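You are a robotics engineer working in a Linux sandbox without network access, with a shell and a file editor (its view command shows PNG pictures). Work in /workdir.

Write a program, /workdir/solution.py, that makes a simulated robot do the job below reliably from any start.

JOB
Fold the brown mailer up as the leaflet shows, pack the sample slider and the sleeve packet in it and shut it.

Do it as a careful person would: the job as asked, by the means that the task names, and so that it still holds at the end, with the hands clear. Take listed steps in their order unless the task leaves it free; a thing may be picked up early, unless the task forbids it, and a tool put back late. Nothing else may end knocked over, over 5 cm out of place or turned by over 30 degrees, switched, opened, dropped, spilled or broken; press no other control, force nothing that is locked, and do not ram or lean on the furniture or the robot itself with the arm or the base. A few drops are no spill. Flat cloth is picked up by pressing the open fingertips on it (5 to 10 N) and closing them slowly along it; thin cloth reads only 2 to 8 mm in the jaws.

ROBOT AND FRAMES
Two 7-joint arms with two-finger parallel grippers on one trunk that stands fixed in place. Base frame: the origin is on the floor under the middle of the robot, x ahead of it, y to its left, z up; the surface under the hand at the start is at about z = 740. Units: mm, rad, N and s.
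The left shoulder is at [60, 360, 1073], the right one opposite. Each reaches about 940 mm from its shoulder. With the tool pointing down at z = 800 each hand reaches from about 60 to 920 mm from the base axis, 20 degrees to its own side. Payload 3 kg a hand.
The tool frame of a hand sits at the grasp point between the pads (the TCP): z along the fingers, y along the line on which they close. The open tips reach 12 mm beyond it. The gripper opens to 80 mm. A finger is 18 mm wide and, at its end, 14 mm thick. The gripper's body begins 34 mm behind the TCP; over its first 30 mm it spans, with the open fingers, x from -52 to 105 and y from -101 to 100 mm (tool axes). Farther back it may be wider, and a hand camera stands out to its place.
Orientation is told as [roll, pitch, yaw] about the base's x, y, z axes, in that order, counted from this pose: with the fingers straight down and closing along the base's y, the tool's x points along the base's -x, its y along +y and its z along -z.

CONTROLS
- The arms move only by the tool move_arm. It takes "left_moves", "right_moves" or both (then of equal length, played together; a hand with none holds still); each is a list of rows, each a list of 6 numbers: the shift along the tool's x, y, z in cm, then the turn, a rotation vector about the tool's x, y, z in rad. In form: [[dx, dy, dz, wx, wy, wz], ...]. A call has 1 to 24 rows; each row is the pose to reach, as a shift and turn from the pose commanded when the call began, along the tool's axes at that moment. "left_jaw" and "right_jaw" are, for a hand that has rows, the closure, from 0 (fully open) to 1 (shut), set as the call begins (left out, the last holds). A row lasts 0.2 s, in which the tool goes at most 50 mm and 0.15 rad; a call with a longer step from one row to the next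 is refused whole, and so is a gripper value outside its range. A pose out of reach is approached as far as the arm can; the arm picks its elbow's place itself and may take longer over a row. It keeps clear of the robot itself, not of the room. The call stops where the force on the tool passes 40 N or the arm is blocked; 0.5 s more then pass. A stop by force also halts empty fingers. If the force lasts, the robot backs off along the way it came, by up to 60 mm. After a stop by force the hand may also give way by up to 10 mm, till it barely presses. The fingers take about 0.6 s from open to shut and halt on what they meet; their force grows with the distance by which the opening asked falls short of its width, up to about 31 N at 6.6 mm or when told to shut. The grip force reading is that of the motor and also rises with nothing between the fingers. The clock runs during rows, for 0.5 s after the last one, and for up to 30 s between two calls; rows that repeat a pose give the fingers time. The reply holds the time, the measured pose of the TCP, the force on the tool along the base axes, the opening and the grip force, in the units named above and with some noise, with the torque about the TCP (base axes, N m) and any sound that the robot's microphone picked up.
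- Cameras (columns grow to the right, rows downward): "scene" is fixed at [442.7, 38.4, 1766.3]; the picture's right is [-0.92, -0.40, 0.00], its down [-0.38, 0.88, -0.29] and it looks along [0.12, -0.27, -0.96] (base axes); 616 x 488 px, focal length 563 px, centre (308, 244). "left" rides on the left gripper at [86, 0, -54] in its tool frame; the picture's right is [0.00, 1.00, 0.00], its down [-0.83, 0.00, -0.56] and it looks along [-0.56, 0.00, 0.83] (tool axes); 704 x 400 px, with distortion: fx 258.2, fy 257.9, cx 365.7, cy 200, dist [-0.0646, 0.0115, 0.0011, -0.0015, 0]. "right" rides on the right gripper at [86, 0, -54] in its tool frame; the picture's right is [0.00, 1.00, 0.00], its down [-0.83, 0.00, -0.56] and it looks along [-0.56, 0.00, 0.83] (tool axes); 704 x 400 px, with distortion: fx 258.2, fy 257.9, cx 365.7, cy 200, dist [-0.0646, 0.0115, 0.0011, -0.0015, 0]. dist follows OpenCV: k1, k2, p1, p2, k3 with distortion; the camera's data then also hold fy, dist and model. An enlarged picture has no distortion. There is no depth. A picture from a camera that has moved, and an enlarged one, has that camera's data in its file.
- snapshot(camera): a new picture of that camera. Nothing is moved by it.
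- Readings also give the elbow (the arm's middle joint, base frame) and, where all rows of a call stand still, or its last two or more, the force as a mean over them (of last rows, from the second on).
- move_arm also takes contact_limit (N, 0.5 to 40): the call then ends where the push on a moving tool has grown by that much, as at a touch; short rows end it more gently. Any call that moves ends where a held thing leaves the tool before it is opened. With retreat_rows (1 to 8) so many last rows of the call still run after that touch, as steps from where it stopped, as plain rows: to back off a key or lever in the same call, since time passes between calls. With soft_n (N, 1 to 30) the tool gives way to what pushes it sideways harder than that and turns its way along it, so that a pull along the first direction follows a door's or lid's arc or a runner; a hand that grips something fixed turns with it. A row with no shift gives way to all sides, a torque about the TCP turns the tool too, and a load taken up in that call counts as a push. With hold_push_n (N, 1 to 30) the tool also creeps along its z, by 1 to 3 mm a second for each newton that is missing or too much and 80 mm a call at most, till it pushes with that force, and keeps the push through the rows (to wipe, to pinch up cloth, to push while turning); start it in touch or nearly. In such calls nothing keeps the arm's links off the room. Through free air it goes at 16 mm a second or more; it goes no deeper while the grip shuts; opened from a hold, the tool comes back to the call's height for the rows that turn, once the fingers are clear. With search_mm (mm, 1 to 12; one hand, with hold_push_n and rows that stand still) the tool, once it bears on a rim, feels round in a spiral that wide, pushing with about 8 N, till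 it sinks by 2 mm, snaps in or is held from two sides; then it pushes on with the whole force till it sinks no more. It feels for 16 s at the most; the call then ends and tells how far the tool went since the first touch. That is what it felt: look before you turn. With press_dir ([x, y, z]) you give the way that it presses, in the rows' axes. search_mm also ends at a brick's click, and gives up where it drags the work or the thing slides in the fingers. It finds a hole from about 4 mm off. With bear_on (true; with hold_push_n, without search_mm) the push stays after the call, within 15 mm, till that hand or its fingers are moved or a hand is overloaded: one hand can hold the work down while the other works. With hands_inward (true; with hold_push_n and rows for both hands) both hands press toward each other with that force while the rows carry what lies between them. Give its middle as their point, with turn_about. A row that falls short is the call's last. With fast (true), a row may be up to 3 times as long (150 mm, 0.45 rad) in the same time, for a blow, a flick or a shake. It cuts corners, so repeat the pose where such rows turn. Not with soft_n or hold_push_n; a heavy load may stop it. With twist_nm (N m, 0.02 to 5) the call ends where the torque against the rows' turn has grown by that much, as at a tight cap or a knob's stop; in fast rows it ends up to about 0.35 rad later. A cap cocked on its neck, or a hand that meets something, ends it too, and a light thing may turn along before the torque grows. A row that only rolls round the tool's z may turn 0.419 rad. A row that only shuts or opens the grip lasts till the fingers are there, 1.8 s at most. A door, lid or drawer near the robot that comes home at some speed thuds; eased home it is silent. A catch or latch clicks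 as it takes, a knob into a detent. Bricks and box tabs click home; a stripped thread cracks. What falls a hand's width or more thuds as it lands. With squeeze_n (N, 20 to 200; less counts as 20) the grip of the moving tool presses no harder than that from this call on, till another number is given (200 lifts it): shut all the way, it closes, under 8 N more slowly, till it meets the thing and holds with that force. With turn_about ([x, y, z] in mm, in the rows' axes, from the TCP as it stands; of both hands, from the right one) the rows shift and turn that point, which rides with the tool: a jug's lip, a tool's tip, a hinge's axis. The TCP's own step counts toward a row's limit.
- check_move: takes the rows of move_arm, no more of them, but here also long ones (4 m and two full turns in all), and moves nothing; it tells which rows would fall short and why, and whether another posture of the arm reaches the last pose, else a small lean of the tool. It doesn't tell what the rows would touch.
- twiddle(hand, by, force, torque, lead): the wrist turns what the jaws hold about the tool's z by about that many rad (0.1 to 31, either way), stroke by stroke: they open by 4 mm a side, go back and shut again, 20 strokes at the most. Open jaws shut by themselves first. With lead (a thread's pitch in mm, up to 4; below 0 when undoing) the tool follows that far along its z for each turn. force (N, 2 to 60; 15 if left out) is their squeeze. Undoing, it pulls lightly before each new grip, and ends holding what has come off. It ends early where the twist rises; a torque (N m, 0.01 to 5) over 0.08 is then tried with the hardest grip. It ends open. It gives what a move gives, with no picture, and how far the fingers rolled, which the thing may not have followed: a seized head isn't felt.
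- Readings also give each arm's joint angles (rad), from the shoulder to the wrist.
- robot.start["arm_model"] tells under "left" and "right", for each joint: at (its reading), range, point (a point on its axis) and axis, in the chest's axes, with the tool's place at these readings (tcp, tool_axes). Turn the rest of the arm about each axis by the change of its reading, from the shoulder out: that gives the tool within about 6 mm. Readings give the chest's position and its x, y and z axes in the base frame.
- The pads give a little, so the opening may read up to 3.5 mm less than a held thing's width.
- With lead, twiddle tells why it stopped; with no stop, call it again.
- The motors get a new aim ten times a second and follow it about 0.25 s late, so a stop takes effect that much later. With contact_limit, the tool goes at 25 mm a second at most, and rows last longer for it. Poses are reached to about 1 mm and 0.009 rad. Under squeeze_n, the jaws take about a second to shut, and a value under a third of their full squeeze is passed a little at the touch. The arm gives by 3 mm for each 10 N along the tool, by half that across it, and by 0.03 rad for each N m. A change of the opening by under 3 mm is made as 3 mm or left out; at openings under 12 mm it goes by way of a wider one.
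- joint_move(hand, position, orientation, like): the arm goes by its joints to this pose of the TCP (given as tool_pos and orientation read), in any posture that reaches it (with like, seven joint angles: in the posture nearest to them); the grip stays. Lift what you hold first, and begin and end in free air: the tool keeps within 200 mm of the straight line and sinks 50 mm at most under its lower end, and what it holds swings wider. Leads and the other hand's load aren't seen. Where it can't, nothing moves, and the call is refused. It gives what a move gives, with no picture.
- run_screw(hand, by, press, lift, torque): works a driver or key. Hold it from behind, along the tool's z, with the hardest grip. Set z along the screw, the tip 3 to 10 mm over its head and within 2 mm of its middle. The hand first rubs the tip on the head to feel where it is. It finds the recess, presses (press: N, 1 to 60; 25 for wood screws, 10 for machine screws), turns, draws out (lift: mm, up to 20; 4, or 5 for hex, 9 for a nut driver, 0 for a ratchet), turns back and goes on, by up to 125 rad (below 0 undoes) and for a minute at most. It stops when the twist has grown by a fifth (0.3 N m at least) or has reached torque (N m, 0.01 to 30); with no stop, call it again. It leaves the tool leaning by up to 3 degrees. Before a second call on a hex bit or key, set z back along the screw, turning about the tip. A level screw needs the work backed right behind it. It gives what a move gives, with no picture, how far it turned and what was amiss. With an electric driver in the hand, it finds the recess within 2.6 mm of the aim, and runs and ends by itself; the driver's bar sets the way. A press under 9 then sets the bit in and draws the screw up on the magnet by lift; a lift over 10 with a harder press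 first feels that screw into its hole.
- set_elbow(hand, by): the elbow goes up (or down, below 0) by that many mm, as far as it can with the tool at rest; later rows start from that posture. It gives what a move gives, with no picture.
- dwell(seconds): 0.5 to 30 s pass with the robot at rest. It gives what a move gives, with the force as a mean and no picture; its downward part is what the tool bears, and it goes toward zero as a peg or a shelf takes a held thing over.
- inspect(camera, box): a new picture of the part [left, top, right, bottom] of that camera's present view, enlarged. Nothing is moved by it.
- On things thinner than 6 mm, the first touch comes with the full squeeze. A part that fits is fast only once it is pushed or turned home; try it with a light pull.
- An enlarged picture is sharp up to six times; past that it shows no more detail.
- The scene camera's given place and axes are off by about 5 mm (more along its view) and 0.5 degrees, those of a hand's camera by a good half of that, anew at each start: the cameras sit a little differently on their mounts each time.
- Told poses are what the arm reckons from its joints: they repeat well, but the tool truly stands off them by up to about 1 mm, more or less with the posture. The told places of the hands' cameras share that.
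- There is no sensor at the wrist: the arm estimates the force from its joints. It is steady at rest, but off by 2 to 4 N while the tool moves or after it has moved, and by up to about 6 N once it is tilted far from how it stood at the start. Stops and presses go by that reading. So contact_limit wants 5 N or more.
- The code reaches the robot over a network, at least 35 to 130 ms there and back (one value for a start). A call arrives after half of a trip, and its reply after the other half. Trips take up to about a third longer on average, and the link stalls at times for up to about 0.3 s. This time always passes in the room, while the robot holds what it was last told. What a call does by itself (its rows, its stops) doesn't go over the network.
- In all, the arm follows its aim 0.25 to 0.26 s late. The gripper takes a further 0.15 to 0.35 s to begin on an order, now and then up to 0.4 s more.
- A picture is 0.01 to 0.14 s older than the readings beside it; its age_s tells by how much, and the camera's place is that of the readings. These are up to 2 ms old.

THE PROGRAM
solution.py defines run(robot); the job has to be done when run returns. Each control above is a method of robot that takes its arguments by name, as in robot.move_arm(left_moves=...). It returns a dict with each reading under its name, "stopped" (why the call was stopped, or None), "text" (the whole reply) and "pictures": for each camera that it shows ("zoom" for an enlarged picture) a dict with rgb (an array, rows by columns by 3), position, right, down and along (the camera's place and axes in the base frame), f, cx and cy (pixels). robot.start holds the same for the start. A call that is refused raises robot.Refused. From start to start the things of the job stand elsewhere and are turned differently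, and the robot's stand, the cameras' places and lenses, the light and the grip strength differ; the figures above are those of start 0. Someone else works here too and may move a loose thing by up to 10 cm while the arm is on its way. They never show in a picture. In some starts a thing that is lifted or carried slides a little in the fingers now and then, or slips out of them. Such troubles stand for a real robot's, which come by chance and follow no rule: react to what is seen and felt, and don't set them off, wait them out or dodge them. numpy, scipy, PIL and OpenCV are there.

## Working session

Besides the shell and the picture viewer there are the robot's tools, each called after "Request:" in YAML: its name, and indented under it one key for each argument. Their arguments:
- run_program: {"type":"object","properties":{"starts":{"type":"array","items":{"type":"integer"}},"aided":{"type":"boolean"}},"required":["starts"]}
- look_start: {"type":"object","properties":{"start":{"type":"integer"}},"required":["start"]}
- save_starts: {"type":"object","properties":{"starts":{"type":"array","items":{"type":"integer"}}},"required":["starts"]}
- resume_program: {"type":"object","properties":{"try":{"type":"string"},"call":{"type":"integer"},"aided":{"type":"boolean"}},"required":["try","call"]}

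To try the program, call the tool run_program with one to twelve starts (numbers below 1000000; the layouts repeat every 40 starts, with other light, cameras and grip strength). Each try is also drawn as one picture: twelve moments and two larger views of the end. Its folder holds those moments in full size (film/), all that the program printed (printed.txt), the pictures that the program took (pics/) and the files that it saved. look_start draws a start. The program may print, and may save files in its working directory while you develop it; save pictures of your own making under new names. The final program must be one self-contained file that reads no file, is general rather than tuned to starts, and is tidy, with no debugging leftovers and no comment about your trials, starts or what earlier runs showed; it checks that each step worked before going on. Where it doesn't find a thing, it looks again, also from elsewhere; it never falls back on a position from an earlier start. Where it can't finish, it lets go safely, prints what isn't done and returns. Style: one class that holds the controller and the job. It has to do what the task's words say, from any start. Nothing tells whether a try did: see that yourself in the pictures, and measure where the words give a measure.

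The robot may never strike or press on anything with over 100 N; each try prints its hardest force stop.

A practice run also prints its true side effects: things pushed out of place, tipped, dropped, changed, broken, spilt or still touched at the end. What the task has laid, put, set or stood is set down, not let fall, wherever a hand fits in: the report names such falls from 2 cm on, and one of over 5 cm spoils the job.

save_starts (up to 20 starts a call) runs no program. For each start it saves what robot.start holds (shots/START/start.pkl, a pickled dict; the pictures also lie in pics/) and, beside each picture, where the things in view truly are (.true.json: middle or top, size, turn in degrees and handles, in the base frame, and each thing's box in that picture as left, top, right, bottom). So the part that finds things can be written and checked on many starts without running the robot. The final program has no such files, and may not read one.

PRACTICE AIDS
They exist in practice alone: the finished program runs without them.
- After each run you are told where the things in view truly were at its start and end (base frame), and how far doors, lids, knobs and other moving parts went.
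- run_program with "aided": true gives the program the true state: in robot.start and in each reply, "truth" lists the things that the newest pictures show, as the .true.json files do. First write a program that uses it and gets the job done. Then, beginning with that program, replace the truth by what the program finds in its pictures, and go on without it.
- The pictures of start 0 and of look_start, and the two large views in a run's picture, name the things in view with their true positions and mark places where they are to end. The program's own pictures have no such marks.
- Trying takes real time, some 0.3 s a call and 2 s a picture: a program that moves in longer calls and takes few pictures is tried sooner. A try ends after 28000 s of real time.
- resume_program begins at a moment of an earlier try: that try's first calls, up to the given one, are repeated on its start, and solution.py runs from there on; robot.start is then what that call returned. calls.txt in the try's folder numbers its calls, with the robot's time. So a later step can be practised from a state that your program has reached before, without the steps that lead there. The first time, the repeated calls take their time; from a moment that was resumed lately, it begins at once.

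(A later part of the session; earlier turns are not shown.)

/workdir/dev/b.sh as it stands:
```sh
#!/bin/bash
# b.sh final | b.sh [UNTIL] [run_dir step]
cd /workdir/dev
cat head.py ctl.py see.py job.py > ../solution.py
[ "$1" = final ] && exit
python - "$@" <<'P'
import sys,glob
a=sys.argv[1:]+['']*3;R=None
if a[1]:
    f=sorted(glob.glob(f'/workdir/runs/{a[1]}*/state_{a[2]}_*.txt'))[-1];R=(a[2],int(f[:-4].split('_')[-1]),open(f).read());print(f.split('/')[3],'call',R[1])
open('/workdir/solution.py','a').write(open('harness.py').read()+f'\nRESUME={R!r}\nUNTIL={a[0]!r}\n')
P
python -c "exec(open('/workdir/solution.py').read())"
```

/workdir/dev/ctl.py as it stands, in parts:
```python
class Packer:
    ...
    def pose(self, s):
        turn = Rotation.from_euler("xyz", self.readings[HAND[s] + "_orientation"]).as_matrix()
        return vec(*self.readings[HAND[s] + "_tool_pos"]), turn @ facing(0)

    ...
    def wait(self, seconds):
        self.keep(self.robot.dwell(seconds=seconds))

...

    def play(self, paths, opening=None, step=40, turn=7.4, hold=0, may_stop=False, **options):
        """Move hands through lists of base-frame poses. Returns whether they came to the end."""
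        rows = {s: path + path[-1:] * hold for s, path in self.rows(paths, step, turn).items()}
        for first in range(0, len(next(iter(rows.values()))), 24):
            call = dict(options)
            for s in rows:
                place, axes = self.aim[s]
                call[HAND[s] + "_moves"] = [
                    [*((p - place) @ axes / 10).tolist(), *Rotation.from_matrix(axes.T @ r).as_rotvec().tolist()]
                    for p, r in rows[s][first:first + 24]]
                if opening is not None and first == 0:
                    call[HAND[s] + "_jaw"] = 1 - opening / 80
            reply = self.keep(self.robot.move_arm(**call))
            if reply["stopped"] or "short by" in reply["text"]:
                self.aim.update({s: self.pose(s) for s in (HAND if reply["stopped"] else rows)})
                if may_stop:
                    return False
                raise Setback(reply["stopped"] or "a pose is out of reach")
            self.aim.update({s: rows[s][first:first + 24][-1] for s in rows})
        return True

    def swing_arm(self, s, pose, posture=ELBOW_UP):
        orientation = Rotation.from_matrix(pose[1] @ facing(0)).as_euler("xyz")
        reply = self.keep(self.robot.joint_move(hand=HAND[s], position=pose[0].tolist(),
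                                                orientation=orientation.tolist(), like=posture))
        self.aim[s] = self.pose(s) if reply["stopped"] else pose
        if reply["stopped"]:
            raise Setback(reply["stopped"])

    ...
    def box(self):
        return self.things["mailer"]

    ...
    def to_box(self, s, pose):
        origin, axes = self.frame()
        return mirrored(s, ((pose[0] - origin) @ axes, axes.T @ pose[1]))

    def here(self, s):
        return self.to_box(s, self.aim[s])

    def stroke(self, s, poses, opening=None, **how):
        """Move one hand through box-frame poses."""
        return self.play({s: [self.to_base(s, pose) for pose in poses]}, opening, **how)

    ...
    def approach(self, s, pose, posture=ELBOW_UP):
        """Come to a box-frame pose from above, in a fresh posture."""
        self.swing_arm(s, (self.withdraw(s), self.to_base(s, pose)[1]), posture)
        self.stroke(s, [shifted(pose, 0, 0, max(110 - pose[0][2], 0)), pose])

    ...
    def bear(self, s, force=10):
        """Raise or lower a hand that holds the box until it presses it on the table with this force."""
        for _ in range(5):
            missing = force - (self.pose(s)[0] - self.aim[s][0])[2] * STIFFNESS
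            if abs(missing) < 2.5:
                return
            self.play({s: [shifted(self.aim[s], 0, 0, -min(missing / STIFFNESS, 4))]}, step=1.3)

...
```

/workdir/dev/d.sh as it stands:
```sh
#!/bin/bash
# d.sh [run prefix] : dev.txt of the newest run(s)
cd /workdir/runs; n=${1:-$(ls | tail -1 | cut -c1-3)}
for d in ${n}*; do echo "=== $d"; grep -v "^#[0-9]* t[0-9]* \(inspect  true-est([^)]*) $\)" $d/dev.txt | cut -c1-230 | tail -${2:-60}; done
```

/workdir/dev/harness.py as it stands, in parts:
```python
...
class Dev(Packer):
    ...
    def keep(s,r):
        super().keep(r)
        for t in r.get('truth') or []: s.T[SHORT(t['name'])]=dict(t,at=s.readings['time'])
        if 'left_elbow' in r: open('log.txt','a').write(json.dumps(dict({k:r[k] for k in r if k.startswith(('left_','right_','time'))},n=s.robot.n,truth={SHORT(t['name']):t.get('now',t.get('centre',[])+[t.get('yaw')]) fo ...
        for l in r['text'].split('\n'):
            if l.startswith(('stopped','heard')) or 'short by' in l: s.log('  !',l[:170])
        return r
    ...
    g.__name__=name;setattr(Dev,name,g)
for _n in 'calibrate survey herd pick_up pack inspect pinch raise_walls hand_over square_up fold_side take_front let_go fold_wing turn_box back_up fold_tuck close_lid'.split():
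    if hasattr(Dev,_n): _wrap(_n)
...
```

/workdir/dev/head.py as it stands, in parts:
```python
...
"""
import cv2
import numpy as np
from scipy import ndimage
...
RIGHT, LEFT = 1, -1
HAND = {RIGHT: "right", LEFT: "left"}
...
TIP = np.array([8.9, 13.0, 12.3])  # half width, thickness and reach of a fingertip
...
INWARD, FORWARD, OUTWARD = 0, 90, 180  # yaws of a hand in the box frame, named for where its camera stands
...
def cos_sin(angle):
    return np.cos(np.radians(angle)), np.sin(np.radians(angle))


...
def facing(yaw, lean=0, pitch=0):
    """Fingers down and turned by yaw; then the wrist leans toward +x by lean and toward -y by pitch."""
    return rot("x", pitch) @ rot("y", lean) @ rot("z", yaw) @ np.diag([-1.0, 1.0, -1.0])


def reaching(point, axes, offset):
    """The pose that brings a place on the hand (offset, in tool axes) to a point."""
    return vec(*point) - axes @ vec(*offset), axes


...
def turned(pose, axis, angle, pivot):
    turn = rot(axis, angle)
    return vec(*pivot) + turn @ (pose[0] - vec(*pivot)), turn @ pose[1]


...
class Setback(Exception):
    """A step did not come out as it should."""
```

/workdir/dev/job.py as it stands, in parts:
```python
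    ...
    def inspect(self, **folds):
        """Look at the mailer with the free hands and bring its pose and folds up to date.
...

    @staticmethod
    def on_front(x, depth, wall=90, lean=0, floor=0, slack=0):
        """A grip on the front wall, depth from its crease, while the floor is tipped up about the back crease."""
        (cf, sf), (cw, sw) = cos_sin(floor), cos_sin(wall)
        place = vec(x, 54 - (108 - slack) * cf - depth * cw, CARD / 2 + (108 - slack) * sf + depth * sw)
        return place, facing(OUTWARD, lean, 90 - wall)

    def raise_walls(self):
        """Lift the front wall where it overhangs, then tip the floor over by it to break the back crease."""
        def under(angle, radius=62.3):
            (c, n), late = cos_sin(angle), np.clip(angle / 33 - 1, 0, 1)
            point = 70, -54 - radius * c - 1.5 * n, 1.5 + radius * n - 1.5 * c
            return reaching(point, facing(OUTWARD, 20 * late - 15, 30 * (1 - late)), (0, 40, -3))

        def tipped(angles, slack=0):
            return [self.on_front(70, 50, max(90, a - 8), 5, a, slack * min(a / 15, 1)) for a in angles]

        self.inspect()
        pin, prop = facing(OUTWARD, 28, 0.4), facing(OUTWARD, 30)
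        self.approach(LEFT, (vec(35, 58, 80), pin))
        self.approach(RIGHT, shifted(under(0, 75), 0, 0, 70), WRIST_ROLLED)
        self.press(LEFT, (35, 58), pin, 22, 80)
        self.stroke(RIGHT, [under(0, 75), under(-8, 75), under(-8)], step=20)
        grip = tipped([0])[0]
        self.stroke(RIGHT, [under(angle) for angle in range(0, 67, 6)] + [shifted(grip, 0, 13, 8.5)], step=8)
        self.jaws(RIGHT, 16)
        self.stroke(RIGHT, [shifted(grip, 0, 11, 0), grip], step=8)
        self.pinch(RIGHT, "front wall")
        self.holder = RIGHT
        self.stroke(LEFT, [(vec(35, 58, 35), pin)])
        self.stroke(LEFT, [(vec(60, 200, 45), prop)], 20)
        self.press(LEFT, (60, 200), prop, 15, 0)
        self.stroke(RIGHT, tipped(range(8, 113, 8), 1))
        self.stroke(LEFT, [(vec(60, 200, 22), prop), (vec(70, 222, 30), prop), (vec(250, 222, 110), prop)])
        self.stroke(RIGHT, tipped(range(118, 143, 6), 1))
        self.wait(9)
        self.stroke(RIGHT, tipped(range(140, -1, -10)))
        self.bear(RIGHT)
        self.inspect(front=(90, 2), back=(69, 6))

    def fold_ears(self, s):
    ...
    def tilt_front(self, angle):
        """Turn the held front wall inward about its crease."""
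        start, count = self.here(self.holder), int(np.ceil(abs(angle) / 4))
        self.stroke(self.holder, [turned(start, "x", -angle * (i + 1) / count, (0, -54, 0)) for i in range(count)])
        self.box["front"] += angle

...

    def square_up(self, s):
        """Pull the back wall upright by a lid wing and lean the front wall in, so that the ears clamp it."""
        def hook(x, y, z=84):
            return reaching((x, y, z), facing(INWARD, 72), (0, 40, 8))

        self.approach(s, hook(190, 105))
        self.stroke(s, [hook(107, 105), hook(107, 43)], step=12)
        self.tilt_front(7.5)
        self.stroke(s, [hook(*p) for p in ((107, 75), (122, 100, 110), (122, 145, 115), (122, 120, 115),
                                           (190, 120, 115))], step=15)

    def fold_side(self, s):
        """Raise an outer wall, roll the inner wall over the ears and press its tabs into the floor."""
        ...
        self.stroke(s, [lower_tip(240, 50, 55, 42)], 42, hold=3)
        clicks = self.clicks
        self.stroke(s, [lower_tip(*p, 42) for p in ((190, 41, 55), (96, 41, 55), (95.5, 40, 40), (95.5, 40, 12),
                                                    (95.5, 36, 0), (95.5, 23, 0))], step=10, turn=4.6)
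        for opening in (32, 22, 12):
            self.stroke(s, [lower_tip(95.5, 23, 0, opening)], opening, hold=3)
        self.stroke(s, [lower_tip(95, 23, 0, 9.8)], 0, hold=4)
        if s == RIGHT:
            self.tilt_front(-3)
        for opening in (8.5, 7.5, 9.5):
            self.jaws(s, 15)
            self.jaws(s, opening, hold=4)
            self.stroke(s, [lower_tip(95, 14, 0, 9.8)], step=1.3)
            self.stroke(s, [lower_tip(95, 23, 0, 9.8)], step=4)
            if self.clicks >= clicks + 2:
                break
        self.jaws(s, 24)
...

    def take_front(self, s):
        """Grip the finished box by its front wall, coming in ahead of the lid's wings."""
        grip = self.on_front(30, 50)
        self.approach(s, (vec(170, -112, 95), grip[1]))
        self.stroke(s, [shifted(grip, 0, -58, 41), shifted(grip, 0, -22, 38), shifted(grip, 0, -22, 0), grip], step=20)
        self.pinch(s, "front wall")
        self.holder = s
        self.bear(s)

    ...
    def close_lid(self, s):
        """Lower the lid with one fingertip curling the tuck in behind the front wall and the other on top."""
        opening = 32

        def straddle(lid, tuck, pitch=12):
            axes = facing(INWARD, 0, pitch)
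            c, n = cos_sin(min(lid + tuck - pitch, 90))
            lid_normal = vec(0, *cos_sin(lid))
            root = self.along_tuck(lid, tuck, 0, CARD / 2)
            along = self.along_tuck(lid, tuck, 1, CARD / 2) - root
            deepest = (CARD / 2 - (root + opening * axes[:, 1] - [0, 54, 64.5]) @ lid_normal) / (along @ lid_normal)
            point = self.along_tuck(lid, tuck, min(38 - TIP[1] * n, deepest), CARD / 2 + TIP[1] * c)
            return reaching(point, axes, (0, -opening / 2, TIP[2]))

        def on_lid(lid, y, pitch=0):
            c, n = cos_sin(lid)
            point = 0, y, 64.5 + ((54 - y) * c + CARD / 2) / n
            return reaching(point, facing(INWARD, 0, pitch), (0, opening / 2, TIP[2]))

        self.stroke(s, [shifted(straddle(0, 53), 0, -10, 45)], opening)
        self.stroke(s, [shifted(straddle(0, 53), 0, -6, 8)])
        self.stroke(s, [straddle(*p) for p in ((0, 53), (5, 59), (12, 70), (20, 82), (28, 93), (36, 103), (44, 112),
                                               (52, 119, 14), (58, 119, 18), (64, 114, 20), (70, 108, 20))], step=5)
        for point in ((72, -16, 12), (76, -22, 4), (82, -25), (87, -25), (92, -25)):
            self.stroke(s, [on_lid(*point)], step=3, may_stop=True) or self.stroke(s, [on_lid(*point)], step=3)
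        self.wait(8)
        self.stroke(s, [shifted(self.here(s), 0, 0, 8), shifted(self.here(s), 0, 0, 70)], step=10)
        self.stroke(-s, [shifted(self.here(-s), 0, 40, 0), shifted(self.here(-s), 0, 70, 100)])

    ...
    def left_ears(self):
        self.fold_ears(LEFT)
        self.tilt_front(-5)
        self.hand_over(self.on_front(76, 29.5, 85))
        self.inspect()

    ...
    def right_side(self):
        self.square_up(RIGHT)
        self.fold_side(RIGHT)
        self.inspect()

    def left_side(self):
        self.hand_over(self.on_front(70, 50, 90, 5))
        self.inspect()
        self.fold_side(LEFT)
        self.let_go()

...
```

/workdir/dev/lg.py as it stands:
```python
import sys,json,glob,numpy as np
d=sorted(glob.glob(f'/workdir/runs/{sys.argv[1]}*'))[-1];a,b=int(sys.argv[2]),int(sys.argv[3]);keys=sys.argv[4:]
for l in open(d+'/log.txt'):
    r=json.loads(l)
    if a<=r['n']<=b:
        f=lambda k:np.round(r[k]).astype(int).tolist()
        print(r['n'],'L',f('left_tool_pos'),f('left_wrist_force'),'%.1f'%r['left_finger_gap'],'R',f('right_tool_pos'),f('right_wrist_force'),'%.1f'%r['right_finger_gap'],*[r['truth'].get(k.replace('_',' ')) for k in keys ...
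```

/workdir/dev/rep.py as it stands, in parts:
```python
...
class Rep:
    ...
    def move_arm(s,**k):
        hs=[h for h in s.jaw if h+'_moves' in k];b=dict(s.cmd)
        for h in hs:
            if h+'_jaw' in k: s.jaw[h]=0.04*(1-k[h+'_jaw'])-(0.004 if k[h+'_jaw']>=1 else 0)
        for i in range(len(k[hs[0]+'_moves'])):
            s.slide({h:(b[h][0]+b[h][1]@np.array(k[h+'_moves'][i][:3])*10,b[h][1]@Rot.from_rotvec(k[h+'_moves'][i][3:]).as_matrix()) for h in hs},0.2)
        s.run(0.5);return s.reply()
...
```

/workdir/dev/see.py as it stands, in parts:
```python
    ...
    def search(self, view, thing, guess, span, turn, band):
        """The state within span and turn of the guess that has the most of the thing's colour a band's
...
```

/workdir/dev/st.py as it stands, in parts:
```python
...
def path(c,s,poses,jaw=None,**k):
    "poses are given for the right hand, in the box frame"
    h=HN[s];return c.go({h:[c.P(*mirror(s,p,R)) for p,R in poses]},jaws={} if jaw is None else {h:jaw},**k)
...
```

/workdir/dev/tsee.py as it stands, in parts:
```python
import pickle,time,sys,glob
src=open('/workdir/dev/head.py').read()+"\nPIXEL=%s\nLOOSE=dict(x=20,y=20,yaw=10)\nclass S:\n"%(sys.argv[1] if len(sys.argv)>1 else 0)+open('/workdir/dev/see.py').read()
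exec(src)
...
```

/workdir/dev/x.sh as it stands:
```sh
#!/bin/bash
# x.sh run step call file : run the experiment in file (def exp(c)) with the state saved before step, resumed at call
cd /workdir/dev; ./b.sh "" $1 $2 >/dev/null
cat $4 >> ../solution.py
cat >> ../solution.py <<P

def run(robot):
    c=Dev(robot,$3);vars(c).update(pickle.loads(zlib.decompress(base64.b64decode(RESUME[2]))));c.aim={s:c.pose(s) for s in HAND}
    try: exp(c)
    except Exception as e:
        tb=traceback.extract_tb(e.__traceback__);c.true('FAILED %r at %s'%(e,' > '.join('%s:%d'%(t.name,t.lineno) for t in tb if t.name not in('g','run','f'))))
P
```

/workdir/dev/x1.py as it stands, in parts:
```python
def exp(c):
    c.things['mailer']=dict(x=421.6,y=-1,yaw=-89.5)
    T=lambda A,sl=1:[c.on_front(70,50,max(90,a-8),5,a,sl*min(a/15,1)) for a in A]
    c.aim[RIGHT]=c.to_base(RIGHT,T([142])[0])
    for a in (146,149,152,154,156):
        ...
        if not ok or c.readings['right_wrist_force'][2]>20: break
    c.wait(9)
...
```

Request:
resume_program:
  try: "runs/056_start6"
  call: 107
  aided: true

```text
start 6: the program ran to its end; ended at 171 s after 0 calls; force stops 0; side effects: sample box front is still touched; picture: runs/058_start6/film.png
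truly, at the start (base frame, mm): brown mailer middle [496.0, 14.0, 741.0], turned 90.0 degrees; sample slider middle [631.0, 370.0, 749.0], turned -123.0 degrees; brown mailer inside top [492.0, 14.0, 743.0], turned 90.0 degrees; sleeve packet middle [674.0, -159.0, 749.0], turned -146.0 degrees; brown mailer left front ear middle [580.0, -100.0, 741.0], turned to -0.0 degrees (shut 90.0, open 0.0); brown mailer left wall top middle [496.0, -146.0, 741.0], turned to 0.0 degrees (shut 90.0, open 0.0); brown mailer left inner wall middle [496.0, -180.0, 741.0], turned to 0.0 degrees (shut 90.0, open 0.0); brown mailer left outer wall middle [496.0, -111.0, 741.0], turned to -0.0 degrees (shut 90.0, open 0.0); brown mailer front wall middle [581.0, 14.0, 741.0], turned to 0.0 degrees (shut 90.0, open 0.0); brown mailer left back ear middle [412.0, -100.0, 741.0], turned to 0.0 degrees (shut 90.0, open 0.0); brown mailer right inner wall middle [496.0, 208.0, 741.0], turned to 0.0 degrees (shut 90.0, open 0.0); brown mailer right wall top middle [496.0, 174.0, 741.0], turned to 0.0 degrees (shut 90.0, open 0.0); brown mailer right front ear middle [580.0, 128.0, 741.0], turned to -0.0 degrees (shut 90.0, open 0.0); brown mailer right outer wall middle [496.0, 139.0, 741.0], turned to -0.0 degrees (shut 90.0, open 0.0); brown mailer back wall middle [410.0, 14.0, 741.0], turned to -0.0 degrees (shut 90.0, open 0.0); brown mailer right back ear middle [412.0, 128.0, 741.0], turned to -0.0 degrees (shut 90.0, open 0.0)
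truly, at the end (base frame, mm): brown mailer middle [520.0, 0.0, 779.0], turned -90.0 degrees; sample slider middle [631.0, 370.0, 749.0], turned -123.0 degrees; brown mailer inside top [518.0, 0.0, 775.0], turned -90.0 degrees; sleeve packet middle [644.0, -269.0, 749.0], turned -147.0 degrees; brown mailer right front ear middle [584.0, -114.0, 835.0], turned to 1.0 degrees (shut 90.0, open 0.0); brown mailer front wall middle [583.0, 0.0, 836.0], turned to -3.2 degrees (shut 90.0, open 0.0); brown mailer right lid wing middle [596.0, -105.0, 742.0], turned to 0.3 degrees (shut 90.0, open 0.0); brown mailer right outer wall middle [520.0, -125.0, 779.0], turned to -2.2 degrees (shut 90.0, open 0.0); brown mailer lid middle [595.0, 1.0, 742.0], turned to 1.4 degrees (shut 90.0, open 0.0); brown mailer right wall top middle [520.0, -160.0, 780.0], turned to 0.1 degrees (shut 90.0, open 0.0); brown mailer right back ear middle [511.0, -114.0, 742.0], turned to -0.3 degrees (shut 90.0, open 0.0); brown mailer tuck flap middle [675.0, 1.0, 742.0], turned to 0.1 degrees (shut 90.0, open 0.0); brown mailer left front ear middle [582.0, 114.0, 836.0], turned to 0.0 degrees (shut 90.0, open 0.0); brown mailer back wall middle [511.0, 0.0, 743.0], turned to 137.5 degrees (shut 90.0, open 0.0); brown mailer left inner wall middle [518.0, 194.0, 781.0], turned to -0.0 degrees (shut 90.0, open 0.0); brown mailer right inner wall middle [519.0, -194.0, 781.0], turned to 0.0 degrees (shut 90.0, open 0.0)
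truly, parts that move: brown mailer left front ear turns from 90 (shut) to 0 (open) degrees: -0 at the start, -0 to -0 on the way, 0 at the end; brown mailer left wall top turns from 90 (shut) to 0 (open) degrees: 0 at the start, 0 to 0.1 on the way, 0.1 at the end; brown mailer left inner wall turns from 90 (shut) to 0 (open) degrees: 0 at the start, 0 to 0 on the way, -0 at the end; brown mailer left outer wall turns from 90 (shut) to 0 (open) degrees: -0 at the start, -0 to 0.3 on the way, 0.3 at the end; brown mailer front wall turns from 90 (shut) to 0 (open) degrees: 0 at the start, -3.2 to 93.5 on the way, -3.2 at the end; brown mailer left back ear turns from 90 (shut) to 0 (open) degrees: 0 at the start, 0 to 1.4 on the way, 1.3 at the end; brown mailer right inner wall turns from 90 (shut) to 0 (open) degrees: 0 at the start, 0 to 0 on the way, 0 at the end; brown mailer right wall top turns from 90 (shut) to 0 (open) degrees: 0 at the start, 0 to 0.1 on the way, 0.1 at the end
```

```bash
cd /workdir; dev/d.sh
```

```text
=== 058_start6
#107 t171 FAILED NameError("name 'exp' is not defined") at  true-est(1.3 97.7 z39 -0.5) front=-3 Router=-2 back=138
```

```bash
cd /workdir; dev/x.sh 056 raise_walls 107 x1.py; tail -22 solution.py | head -3
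```

```text
            if f.__name__==UNTIL: break
        print('OK')
    except Exception as e:
```

Request:
resume_program:
  try: "runs/056_start6"
  call: 107
  aided: true

```text
start 6: the program ran to its end; ended at 189 s after 7 calls; force stops 1, the hardest at 45 N; side effects: sample box front is still touched; picture: runs/059_start6/film.png
truly, at the start (base frame, mm): brown mailer middle [496.0, 14.0, 741.0], turned 90.0 degrees; sample slider middle [631.0, 370.0, 749.0], turned -123.0 degrees; brown mailer inside top [492.0, 14.0, 743.0], turned 90.0 degrees; sleeve packet middle [674.0, -159.0, 749.0], turned -146.0 degrees; brown mailer left front ear middle [580.0, -100.0, 741.0], turned to -0.0 degrees (shut 90.0, open 0.0); brown mailer left wall top middle [496.0, -146.0, 741.0], turned to 0.0 degrees (shut 90.0, open 0.0); brown mailer left inner wall middle [496.0, -180.0, 741.0], turned to 0.0 degrees (shut 90.0, open 0.0); brown mailer left outer wall middle [496.0, -111.0, 741.0], turned to -0.0 degrees (shut 90.0, open 0.0); brown mailer front wall middle [581.0, 14.0, 741.0], turned to 0.0 degrees (shut 90.0, open 0.0); brown mailer left back ear middle [412.0, -100.0, 741.0], turned to 0.0 degrees (shut 90.0, open 0.0); brown mailer right inner wall middle [496.0, 208.0, 741.0], turned to 0.0 degrees (shut 90.0, open 0.0); brown mailer right wall top middle [496.0, 174.0, 741.0], turned to 0.0 degrees (shut 90.0, open 0.0); brown mailer right front ear middle [580.0, 128.0, 741.0], turned to -0.0 degrees (shut 90.0, open 0.0); brown mailer right outer wall middle [496.0, 139.0, 741.0], turned to -0.0 degrees (shut 90.0, open 0.0); brown mailer back wall middle [410.0, 14.0, 741.0], turned to -0.0 degrees (shut 90.0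, open 0.0); brown mailer right back ear middle [412.0, 128.0, 741.0], turned to -0.0 degrees (shut 90.0, open 0.0)
truly, at the end (base frame, mm): brown mailer middle [453.0, 0.0, 795.0], turned -90.0 degrees; sample slider middle [631.0, 370.0, 749.0], turned -123.0 degrees; brown mailer inside top [455.0, 0.0, 791.0], turned -90.0 degrees; sleeve packet middle [644.0, -269.0, 749.0], turned -147.0 degrees; brown mailer right front ear middle [444.0, -114.0, 878.0], turned to 1.0 degrees (shut 90.0, open 0.0); brown mailer front wall middle [443.0, 0.0, 879.0], turned to 8.3 degrees (shut 90.0, open 0.0); brown mailer right outer wall middle [454.0, -125.0, 795.0], turned to -0.8 degrees (shut 90.0, open 0.0); brown mailer right wall top middle [454.0, -160.0, 795.0], turned to 0.1 degrees (shut 90.0, open 0.0); brown mailer right inner wall middle [454.0, -194.0, 795.0], turned to 0.0 degrees (shut 90.0, open 0.0); brown mailer right back ear middle [494.0, -113.0, 742.0], turned to 0.2 degrees (shut 90.0, open 0.0); brown mailer back wall middle [494.0, 0.0, 742.0], turned to 79.5 degrees (shut 90.0, open 0.0); brown mailer left front ear middle [442.0, 114.0, 878.0], turned to 0.0 degrees (shut 90.0, open 0.0); brown mailer left lid wing middle [577.0, 106.0, 748.0], turned to 0.2 degrees (shut 90.0, open 0.0); brown mailer right lid wing middle [579.0, -104.0, 748.0], turned to 0.4 degrees (shut 90.0, open 0.0); brown mailer left inner wall middle [452.0, 194.0, 795.0], turned to 0.0 degrees (shut 90.0, open 0.0); brown mailer lid middle [578.0, 1.0, 748.0], turned to 7.6 degrees (shut 90.0, open 0.0)
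truly, parts that move: brown mailer left front ear turns from 90 (shut) to 0 (open) degrees: -0 at the start, -0 to -0 on the way, 0 at the end; brown mailer left wall top turns from 90 (shut) to 0 (open) degrees: 0 at the start, 0 to 0.1 on the way, 0.1 at the end; brown mailer left inner wall turns from 90 (shut) to 0 (open) degrees: 0 at the start, 0 to 0 on the way, 0 at the end; brown mailer left outer wall turns from 90 (shut) to 0 (open) degrees: -0 at the start, -0 to -0 on the way, -0 at the end; brown mailer front wall turns from 90 (shut) to 0 (open) degrees: 0 at the start, -14.1 to 8.3 on the way, 8.3 at the end; brown mailer left back ear turns from 90 (shut) to 0 (open) degrees: 0 at the start, 0 to 0 on the way, 0 at the end; brown mailer right inner wall turns from 90 (shut) to 0 (open) degrees: 0 at the start, 0 to 0 on the way, 0 at the end; brown mailer right wall top turns from 90 (shut) to 0 (open) degrees: 0 at the start, 0 to 0.1 on the way, 0.1 at the end
```

```bash
cd /workdir; dev/d.sh
```

```text
=== 059_start6
#108 t172 146 True 138.7 -1.6 [ 9. -0. 16.] [0.003, 1.15, 0.637, 1.059, -0.112, 1.791, -0.993]
#109 t173 149 True 139.4 -0.8 [11.  2. 18.] [0.049, 1.241, 0.627, 0.895, -0.105, 1.901, -0.997]
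#110 t174 152 True 140.1 -5.2 [10.  1. 16.] [0.11, 1.358, 0.614, 0.679, -0.096, 2.03, -0.998]
#111 t174 154 True 140.4 -11.4 [ 8.  2. 10.] [0.168, 1.456, 0.604, 0.487, -0.091, 2.126, -1.002]
#112 t175   ! right hand out of reach, approached as far as the arm can: row 1 (row 1: the arm is stretched; short by 5.0 mm and 0.035 rad)
#112 t175 156 False 140.7 -12.1 [ 9.  3. 10.] [0.168, 1.456, 0.604, 0.485, -0.091, 2.128, -1.004]
#114 t189   ! stopped in row 16 (right hand): the force on the tool passed its limit at 45 N (the readings are from after the stop); the commanded pose is now the measured one
#114 t189 FAILED Setback('stopped in row 16 (right hand): the force on the tool passed its limit at 45 N (the readings are from after the stop); the commanded pose is now the measured one') at exp:1048 > stroke:213 > play:178 true
```

```bash
cd /workdir; python dev/lg.py 057 185 187 | cut -c1-60; python - <<'E'
p='dev/job.py';s=open(p).read()
a=s.index('    def square_up(self, s):');b=s.index('    def take_front(self, s):')
s=s[:a]+'''    @staticmethod
    def lower_tip(x, z, lean, opening):
        """A hand that closes across a side wall, with the end of its outer finger at x and z."""
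        return reaching((x, 0, z), facing(FORWARD, lean), (0, -opening / 2, TIP[2]))

    def raise_side(self, s):
        """Tip the box to get a fingertip under a side, and fold the outer wall up."""
        def tip(x, z):
            return self.lower_tip(x, z, 40, 80)

        def arc(angle, radius=110):
            c, n = cos_sin(angle)
            return tip(93.3 + radius * c + 2 * n, 1.5 + radius * n - 2 * c)

        grip = self.to_box(-s, self.pose(-s))[0], self.here(-s)[1]
        self.approach(s, tip(260, 80))
        self.stroke(-s, [turned(grip, "y", angle, (93.3, 0, 0)) for angle in (0, 2, 4, 6, 8)])
        self.stroke(s, [tip(250, 16), tip(205, 16)], step=15)
        self.stroke(-s, [turned(grip, "y", angle, (93.3, 0, 0)) for angle in (6, 4, 2, 0)])
        self.bear(-s, 12)
        self.stroke(s, [arc(angle) for angle in (20, 35, 50, 65, 80, 95)], step=15)
        self.wait(2)
        self.stroke(s, [arc(75), arc(55, 112), tip(185, 130), tip(240, 130)], step=20)
        self.inspect(**{HAND[s] + "_outer": (46, 8)})

    def square_up(self, s):
        """Pull the back wall upright by a lid wing and lean the holding hand in, so that its palm keeps
        the back ear down."""
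        def hook(x, y, z=135):
            return reaching((x, y, z), facing(INWARD, 72), (0, 40, 8))

        self.approach(s, hook(190, 130))
        self.stroke(s, [hook(112, 130), hook(112, 42)], step=12)
        self.tilt_front(9)
        self.bear(-s, 14)
        self.stroke(s, [hook(112, 80), hook(190, 80)], step=15)
        self.inspect(back=(87, 8), front=(92, 2))

    def roll_side(self, s):
        """Roll the inner wall over the ears and press its tabs into the floor."""
        tip = self.lower_tip
        self.approach(s, tip(240, 130, 55, 42))
        self.jaws(s, 42)
        clicks = self.clicks
        self.stroke(s, [tip(240, 50, 55, 42)])
        self.stroke(s, [tip(*p, 42) for p in ((190, 41, 55), (96, 41, 55), (95.5, 40, 40), (95.5, 40, 12),
                                              (95.5, 36, 0), (95.5, 23, 0))], step=10, turn=4.6)
        for opening in (32, 22, 12):
            self.stroke(s, [tip(95.5, 23, 0, opening)], opening, hold=3)
        self.stroke(s, [tip(95, 23, 0, 9.8)], 0, hold=4)
        if self.box["front"] > 90.5:
            self.tilt_front(-4.5)
        for opening in (8.5, 7.5, 9.5):
            self.jaws(s, 15)
            self.jaws(s, opening, hold=4)
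            self.stroke(s, [tip(95, 14, 0, 9.8)], step=1.3)
            self.stroke(s, [tip(95, 23, 0, 9.8)], step=4)
            if self.clicks >= clicks + 2:
                break
        self.jaws(s, 24)
        self.stroke(s, [tip(95, 100, 0, 9.8), tip(200, 130, 0, 9.8)])
        if self.clicks < clicks + 2:
            raise Setback(f"the {HAND[s]} wall's tabs did not click home")
        self.box.update({HAND[s] + " " + name: angle for name, angle in (
            ("outer", 90), ("top", 81), ("inner", 99), ("front ear", 90), ("back ear", 90))}, front=90, back=89)

'''+s[b:]
s=s.replace('''        self.square_up(RIGHT)
        self.fold_side(RIGHT)
''','''        self.raise_side(RIGHT)
        self.square_up(RIGHT)
        self.roll_side(RIGHT)
''').replace("        self.fold_side(LEFT)\n","        self.raise_side(LEFT)\n        self.roll_side(LEFT)\n").replace("self.on_front(76, 29.5, 85)","self.on_front(75, 29, 85, 5)")
s=s.replace("self.stroke(s, [on_lid(*point)], step=3, may_stop=True) or self.stroke(s, [on_lid(*point)], step=3)","self.stroke(s, [on_lid(*point)], step=3)")
open(p,'w').write(s)
p='dev/ctl.py';s=open(p).read()
a=s.index('    def play(self');b=s.index('    def swing_arm(')
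s=s[:a]+'''    def send(self, rows, **options):
        for s in rows:
            place, axes = self.aim[s]
            options[HAND[s] + "_moves"] = [
                [*((p - place) @ axes / 10).tolist(), *Rotation.from_matrix(axes.T @ r).as_rotvec().tolist()]
                for p, r in rows[s]]
        return self.keep(self.robot.move_arm(**options))

    def play(self, paths, opening=None, step=40, turn=7.4, hold=0, may_stop=False, **options):
        """Move hands through lists of base-frame poses. Returns whether they came to the end.
        Card that slides out from between the fingers stops a call; the stroke then goes on from there."""
        rows = {s: path + path[-1:] * hold for s, path in self.rows(paths, step, turn).items()}
        jaws = {} if opening is None else {HAND[s] + "_jaw": 1 - opening / 80 for s in rows}
        chances = 3
        while any(rows.values()):
            reply = self.send({s: rows[s][:24] for s in rows}, **jaws, **options)
            if not reply["stopped"] and "short by" not in reply["text"]:
                self.aim.update({s: rows[s][:24][-1] for s in rows})
                rows, jaws = {s: rows[s][24:] for s in rows}, {}
                continue
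            meant = dict(self.aim)
            self.aim.update({s: self.pose(s) for s in (HAND if reply["stopped"] else rows)})
            let_out = re.search(r"row (\\d+).*left the tool", reply["stopped"] or "")
            if may_stop:
                return False
            if not let_out or not chances:
                raise Setback(reply["stopped"] or "a pose is out of reach")
            chances -= 1
            rows = self.rows({s: rows[s][max(int(let_out[1]) - 1, 0):] if s in rows else [meant[s]] * len(
                next(iter(rows.values()))[max(int(let_out[1]) - 1, 0):]) for s in HAND}, step, turn)
        return True

'''+s[b:]
open(p,'w').write(s)
p='dev/head.py';s=open(p).read()
s=s.replace('import cv2\n','import re\n\nimport cv2\n',1);open(p,'w').write(s)
p='dev/harness.py';s=open(p).read()
s=s.replace('square_up fold_side','square_up raise_side roll_side');open(p,'w').write(s)
E
dev/b.sh "" 056 left_ears
```

```text
185 L [371, 73, 771] [0, 3, 11] 2.7 R [427, -76, 776] [1, 1,
186 L [371, 72, 771] [0, 2, 11] 2.7 R [427, -81, 776] [0, -1
187 L [371, 72, 771] [1, 2, 1] 2.7 R [426, -87, 775] [0, -2,
056_start6 call 115
```

Request:
resume_program:
  try: "runs/056_start6"
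  call: 115
  aided: true

```text
start 6: the program ran to its end; ended at 383 s after 81 calls; force stops 1, the hardest at 43 N; side effects: sample box front is still touched; sample box right inner is still touched; sample box left back ear is still touched; picture: runs/060_start6/film.png
truly, at the start (base frame, mm): brown mailer middle [496.0, 14.0, 741.0], turned 90.0 degrees; sample slider middle [631.0, 370.0, 749.0], turned -123.0 degrees; brown mailer inside top [492.0, 14.0, 743.0], turned 90.0 degrees; sleeve packet middle [674.0, -159.0, 749.0], turned -146.0 degrees; brown mailer left front ear middle [580.0, -100.0, 741.0], turned to -0.0 degrees (shut 90.0, open 0.0); brown mailer left wall top middle [496.0, -146.0, 741.0], turned to 0.0 degrees (shut 90.0, open 0.0); brown mailer left inner wall middle [496.0, -180.0, 741.0], turned to 0.0 degrees (shut 90.0, open 0.0); brown mailer left outer wall middle [496.0, -111.0, 741.0], turned to -0.0 degrees (shut 90.0, open 0.0); brown mailer front wall middle [581.0, 14.0, 741.0], turned to 0.0 degrees (shut 90.0, open 0.0); brown mailer left back ear middle [412.0, -100.0, 741.0], turned to 0.0 degrees (shut 90.0, open 0.0); brown mailer right inner wall middle [496.0, 208.0, 741.0], turned to 0.0 degrees (shut 90.0, open 0.0); brown mailer right wall top middle [496.0, 174.0, 741.0], turned to 0.0 degrees (shut 90.0, open 0.0); brown mailer right front ear middle [580.0, 128.0, 741.0], turned to -0.0 degrees (shut 90.0, open 0.0); brown mailer right outer wall middle [496.0, 139.0, 741.0], turned to -0.0 degrees (shut 90.0, open 0.0); brown mailer back wall middle [410.0, 14.0, 741.0], turned to -0.0 degrees (shut 90.0, open 0.0); brown mailer right back ear middle [412.0, 128.0, 741.0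], turned to -0.0 degrees (shut 90.0, open 0.0)
truly, at the end (base frame, mm): brown mailer middle [428.0, 8.0, 748.0], turned -88.0 degrees; sample slider middle [631.0, 370.0, 749.0], turned -123.0 degrees; brown mailer inside top [432.0, 8.0, 749.0], turned -88.0 degrees; sleeve packet middle [644.0, -269.0, 749.0], turned -147.0 degrees; brown mailer left front ear middle [396.0, 98.0, 772.0], turned to 91.1 degrees (shut 90.0, open 0.0); brown mailer right wall top middle [432.0, -93.0, 820.0], turned to 5.6 degrees (shut 90.0, open 0.0); brown mailer right outer wall middle [431.0, -89.0, 785.0], turned to 78.7 degrees (shut 90.0, open 0.0); brown mailer right inner wall middle [432.0, -94.0, 854.0], turned to 1.6 degrees (shut 90.0, open 0.0); brown mailer right front ear middle [401.0, -81.0, 783.0], turned to 88.9 degrees (shut 90.0, open 0.0); brown mailer right back ear middle [465.0, -77.0, 786.0], turned to 92.8 degrees (shut 90.0, open 0.0); brown mailer front wall middle [375.0, 8.0, 779.0], turned to 91.1 degrees (shut 90.0, open 0.0); brown mailer left outer wall middle [425.0, 133.0, 742.0], turned to 3.7 degrees (shut 90.0, open 0.0); brown mailer left back ear middle [460.0, 99.0, 775.0], turned to 94.5 degrees (shut 90.0, open 0.0); brown mailer right lid wing middle [499.0, -87.0, 869.0], turned to 8.0 degrees (shut 90.0, open 0.0); brown mailer left wall top middle [424.0, 168.0, 742.0], turned to 0.1 degrees (shut 90.0, open 0.0); brown mailer left inner wall middle [423.0, 202.0, 742.0], turned to -0.0 degrees (shut 90.0, open 0.0)
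truly, parts that move: brown mailer left front ear turns from 90 (shut) to 0 (open) degrees: -0 at the start, -0 to 160.7 on the way, 91.1 at the end; brown mailer left wall top turns from 90 (shut) to 0 (open) degrees: 0 at the start, 0 to 0.1 on the way, 0.1 at the end; brown mailer left inner wall turns from 90 (shut) to 0 (open) degrees: 0 at the start, 0 to 0 on the way, -0 at the end; brown mailer left outer wall turns from 90 (shut) to 0 (open) degrees: -0 at the start, -0 to 7.7 on the way, 3.7 at the end; brown mailer front wall turns from 90 (shut) to 0 (open) degrees: 0 at the start, -3.2 to 91.9 on the way, 91.1 at the end; brown mailer left back ear turns from 90 (shut) to 0 (open) degrees: 0 at the start, -0.4 to 160.7 on the way, 94.5 at the end; brown mailer right inner wall turns from 90 (shut) to 0 (open) degrees: 0 at the start, 0 to 6.1 on the way, 1.6 at the end; brown mailer right wall top turns from 90 (shut) to 0 (open) degrees: 0 at the start, 0 to 6.9 on the way, 5.6 at the end
FAILED Setback('stopped in row 16 (right hand): the force on the tool passed its limit at 43 N (the readings are from after the stop); the commanded pose is now the measured one') at right_side:969 > roll_side:834 > stroke:226 > play:189
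```

```bash
cd /workdir; dev/d.sh
```

```text
=== 060_start6
#115 t195 == left_ears edge 344.0
#133 t250     look Lfe=75(92) Lbe=79(92) share 0.67
#133 t250 inspect  true-est(-0.8 0.1 z1 0.9) Lfe=92 Lbe=92
#140 t263 pinch -1 front wall true-est(0.2 1.1 z1 -0.1) front=84
#143 t268 hand_over  true-est(0.2 1.1 z2 -0.1) back=70
#147 t272     look Lfe=75(91) Lbe=79(92) share 0.73
#147 t272 == right_ears edge 344.0
#165 t327     look Rfe=72(88) Rbe=80(93) Lfe=75(91) Lbe=79(92) share 0.75
#165 t327 inspect  true-est(0.5 -1.8 z2 0.1) Rfe=88 Rbe=93
#165 t327 == right_side edge 344.0
#179 t351     look Rfe=72(88) Rbe=80(93) Router=46(46) Lfe=75(91) Lbe=80(92) share 0.75
#179 t351 inspect  true-est(0.1 -1.7 z2 0.1) Router=46
#179 t351 raise_side 1 true-est(0.1 -1.7 z2 0.1) 
#190 t372     look front=92(92) back=91(92) Rfe=72(88) Rbe=80(93) Lfe=75(91) Lbe=80(92) share 0.73
#190 t372 inspect  true-est(0.8 -1.1 z2 0.1) front=92 back=92
#190 t372 square_up 1 true-est(0.8 -1.1 z2 0.1) 
#196 t383   ! stopped in row 16 (right hand): the force on the tool passed its limit at 43 N (the readings are from after the stop); the commanded pose is now the measured one
#196 t383 FAILED Setback('stopped in row 16 (right hand): the force on the tool passed its limit at 43 N (the readings are from after the stop); the commanded pose is now the measured one') at right_side:969 > roll_side:834 > stro
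```

```bash
cd /workdir; python - <<'E'
p='dev/job.py';s=open(p).read()
s=s.replace('''        self.stroke(s, [hook(112, 130), hook(112, 42)], step=12)
        self.tilt_front(9)
        self.bear(-s, 14)
        self.stroke(s, [hook(112, 80), hook(190, 80)], step=15)
        self.inspect(back=(87, 8), front=(92, 2))
''','''        self.stroke(s, [hook(112, 130), hook(112, 52)], step=12)
        self.tilt_front(7.5)
        self.bear(-s, 14)
        self.stroke(s, [hook(112, 153), hook(112, 115), hook(190, 115)], step=12)
        self.inspect(back=(88, 8), lid=(-6, 4), front=(92, 2))
''').replace("self.tilt_front(-4.5)","self.tilt_front(-3)")
open(p,'w').write(s)
E
dev/b.sh "" 060 right_side
```

```text
060_start6 call 165
```

Request:
resume_program:
  try: "runs/060_start6"
  call: 165
  aided: true

```text
start 6: the program ran to its end; ended at 784 s after 239 calls; force stops 0; side effects: none; picture: runs/061_start6/film.png
truly, at the start (base frame, mm): brown mailer middle [496.0, 14.0, 741.0], turned 90.0 degrees; sample slider middle [631.0, 370.0, 749.0], turned -123.0 degrees; brown mailer inside top [492.0, 14.0, 743.0], turned 90.0 degrees; sleeve packet middle [674.0, -159.0, 749.0], turned -146.0 degrees; brown mailer left front ear middle [580.0, -100.0, 741.0], turned to -0.0 degrees (shut 90.0, open 0.0); brown mailer left wall top middle [496.0, -146.0, 741.0], turned to 0.0 degrees (shut 90.0, open 0.0); brown mailer left inner wall middle [496.0, -180.0, 741.0], turned to 0.0 degrees (shut 90.0, open 0.0); brown mailer left outer wall middle [496.0, -111.0, 741.0], turned to -0.0 degrees (shut 90.0, open 0.0); brown mailer front wall middle [581.0, 14.0, 741.0], turned to 0.0 degrees (shut 90.0, open 0.0); brown mailer left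 back ear middle [412.0, -100.0, 741.0], turned to 0.0 degrees (shut 90.0, open 0.0); brown mailer right inner wall middle [496.0, 208.0, 741.0], turned to 0.0 degrees (shut 90.0, open 0.0); brown mailer right wall top middle [496.0, 174.0, 741.0], turned to 0.0 degrees (shut 90.0, open 0.0); brown mailer right front ear middle [580.0, 128.0, 741.0], turned to -0.0 degrees (shut 90.0, open 0.0); brown mailer right outer wall middle [496.0, 139.0, 741.0], turned to -0.0 degrees (shut 90.0, open 0.0); brown mailer back wall middle [410.0, 14.0, 741.0], turned to -0.0 degrees (shut 90.0, open 0.0); brown mailer right back ear middle [412.0, 128.0, 741.0], turned to -0.0 degrees (shut 90.0, open 0.0)
truly, at the end (base frame, mm): brown mailer middle [490.0, 2.0, 741.0], turned 179.0 degrees; brown mailer right wall top middle [400.0, 4.0, 805.0], turned to 81.7 degrees (shut 90.0, open 0.0); brown mailer lid middle [490.0, 2.0, 802.0], turned to 91.4 degrees (shut 90.0, open 0.0); brown mailer front wall middle [491.0, 57.0, 773.0], turned to 89.5 degrees (shut 90.0, open 0.0); brown mailer back wall middle [489.0, -51.0, 773.0], turned to 90.9 degrees (shut 90.0, open 0.0); brown mailer tuck flap middle [491.0, 54.0, 772.0], turned to 88.2 degrees (shut 90.0, open 0.0); brown mailer right lid wing middle [408.0, 3.0, 779.0], turned to 90.8 degrees (shut 90.0, open 0.0); brown mailer right inner wall middle [404.0, 4.0, 775.0], turned to 97.6 degrees (shut 90.0, open 0.0); brown mailer right outer wall middle [397.0, 4.0, 773.0], turned to 89.6 degrees (shut 90.0, open 0.0); brown mailer left wall top middle [580.0, 1.0, 805.0], turned to 81.1 degrees (shut 90.0, open 0.0); brown mailer left inner wall middle [577.0, 1.0, 775.0], turned to 98.1 degrees (shut 90.0, open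 0.0); brown mailer left outer wall middle [584.0, 0.0, 773.0], turned to 89.6 degrees (shut 90.0, open 0.0)
truly, parts that move: brown mailer left front ear turns from 90 (shut) to 0 (open) degrees: -0 at the start, -0 to 160.7 on the way, 89.5 at the end; brown mailer left wall top turns from 90 (shut) to 0 (open) degrees: 0 at the start, 0 to 99 on the way, 81.1 at the end; brown mailer left inner wall turns from 90 (shut) to 0 (open) degrees: 0 at the start, 0 to 106.6 on the way, 98.1 at the end; brown mailer left outer wall turns from 90 (shut) to 0 (open) degrees: -0 at the start, -0 to 90.5 on the way, 89.6 at the end; brown mailer front wall turns from 90 (shut) to 0 (open) degrees: 0 at the start, 0 to 91.6 on the way, 89.5 at the end; brown mailer left back ear turns from 90 (shut) to 0 (open) degrees: 0 at the start, -0.4 to 160.7 on the way, 89.5 at the end; brown mailer right inner wall turns from 90 (shut) to 0 (open) degrees: 0 at the start, 0 to 110.8 on the way, 97.6 at the end; brown mailer right wall top turns from 90 (shut) to 0 (open) degrees: 0 at the start, 0 to 98.9 on the way, 81.7 at the end
OK
```

```bash
cd /workdir; dev/d.sh
```

```text
=== 061_start6
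#165 t327 == right_side edge 344.0
#179 t351     look Rfe=72(88) Rbe=80(92) Router=46(46) Lfe=75(92) Lbe=80(92) share 0.75
#179 t351 inspect  true-est(0.6 -1.6 z2 -0.2) Router=46
#179 t351 raise_side 1 true-est(0.6 -1.6 z2 -0.2) 
#190 t373     look front=92(91) back=87(86) lid=-4(-1) Rfe=72(88) Rbe=80(92) Lfe=75(92) Lbe=80(92) share 0.72
#190 t373 inspect  true-est(0.5 -2.0 z2 -0.1) front=91 back=86
#190 t373 square_up 1 true-est(0.5 -2.0 z2 -0.1) 
#199 t393   ! stopped in row 4 (right hand): the held thing left the tool; the commanded pose is now the measured one
#214 t417   ! heard: click, click
#217 t421 roll_side 1 true-est(0.5 -2.0 z2 -0.1) front=89 Lbe=90 Rbe=90 Router=90 Rinner=98 Rtop=82
#221 t427     look Lfe=75(92) Lbe=80(90) share 0.71
#221 t427 inspect  true-est(0.4 -1.8 z2 0.0) back=88
#221 t427 == left_side edge 344.0
#227 t438 pinch 1 front wall true-est(0.4 -0.8 z2 1.0) 
#230 t443 hand_over  true-est(0.4 0.2 z1 0.0) 
#234 t448     look Lfe=75(92) Lbe=80(90) share 0.67
#248 t473     look Lfe=75(92) Lbe=80(90) Louter=46(46) share 0.70
#248 t473 inspect  true-est(-1.1 -0.4 z2 0.4) Louter=46
#248 t473 raise_side -1 true-est(-1.1 -0.4 z2 0.4) 
#262 t500   ! heard: click, click
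#266 t506 roll_side -1 true-est(-2.1 -0.4 z3 0.4) Lfe=90 Louter=90 Ltop=81 Linner=98
#269 t513 let_go  true-est(-1.1 -1.4 z1 0.4) 
#269 t513 == pack_items edge 344.0
#276 t521     look  share 0.96
#282 t533 pick_up slider true-est(-0.3 -1.0 z1 0.5) 
#287 t548 pack slider true-est(-0.3 -1.0 z1 0.5)  S[-33, 4, 11, -90] P[265, 218, 8, -57]
#295 t557     look  share 0.95
#301 t567 pick_up packet true-est(-0.2 -1.2 z1 0.5) 
#306 t581 pack packet true-est(-0.2 -1.2 z1 0.5)  S[-33, 4, 11, -90] P[34, 2, 11, -90]
#306 t581 == wings edge 344.0
#314 t591     look  share 0.96
#319 t603 pinch 1 front wall true-est(0.4 -0.0 z2 -0.5) 
#320 t604 take_front 1 true-est(-0.6 1.0 z1 -0.5) 
#331 t629 fold_wing -1 true-est(-0.6 1.0 z1 -0.5) Lwing=91
#334 t636 let_go  true-est(-0.6 1.0 z1 -0.5) 
#340 t642     look Lwing=92(91) share 0.96
#345 t654 pinch -1 front wall true-est(-1.2 0.3 z2 -0.1) 
#346 t656 take_front -1 true-est(-0.2 0.4 z1 -0.1) 
#357 t680 fold_wing 1 true-est(0.8 1.4 z2 -0.1) Rwing=91
#359 t685 turn_box  true-est(-1.0 -0.0 z1 -0.1) 
#362 t691 let_go  true-est(-1.0 -0.0 z1 -0.1) 
#369 t700     look Rwing=92(91) share 0.93
#369 t700 == shut edge 344.0
#373 t712 back_up 1 true-est(1.0 -1.4 z1 -0.1) back=90
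#378 t723 pinch -1 tuck true-est(1.1 -2.4 z1 -0.1) 
#383 t742 fold_tuck -1 true-est(2.1 -2.4 z1 -0.1) tuck=53
#388 t754   ! stopped in row 2 (left hand): the held thing left the tool; the commanded pose is now the measured one
#396 t772 close_lid -1 true-est(2.1 -2.4 z1 -0.1) lid=91 tuck=88 S[-34, 2, 11, -90] P[35, 2, 11, -90]
#404 t784     look lid=90(91) tuck=90(88) share 0.96
```

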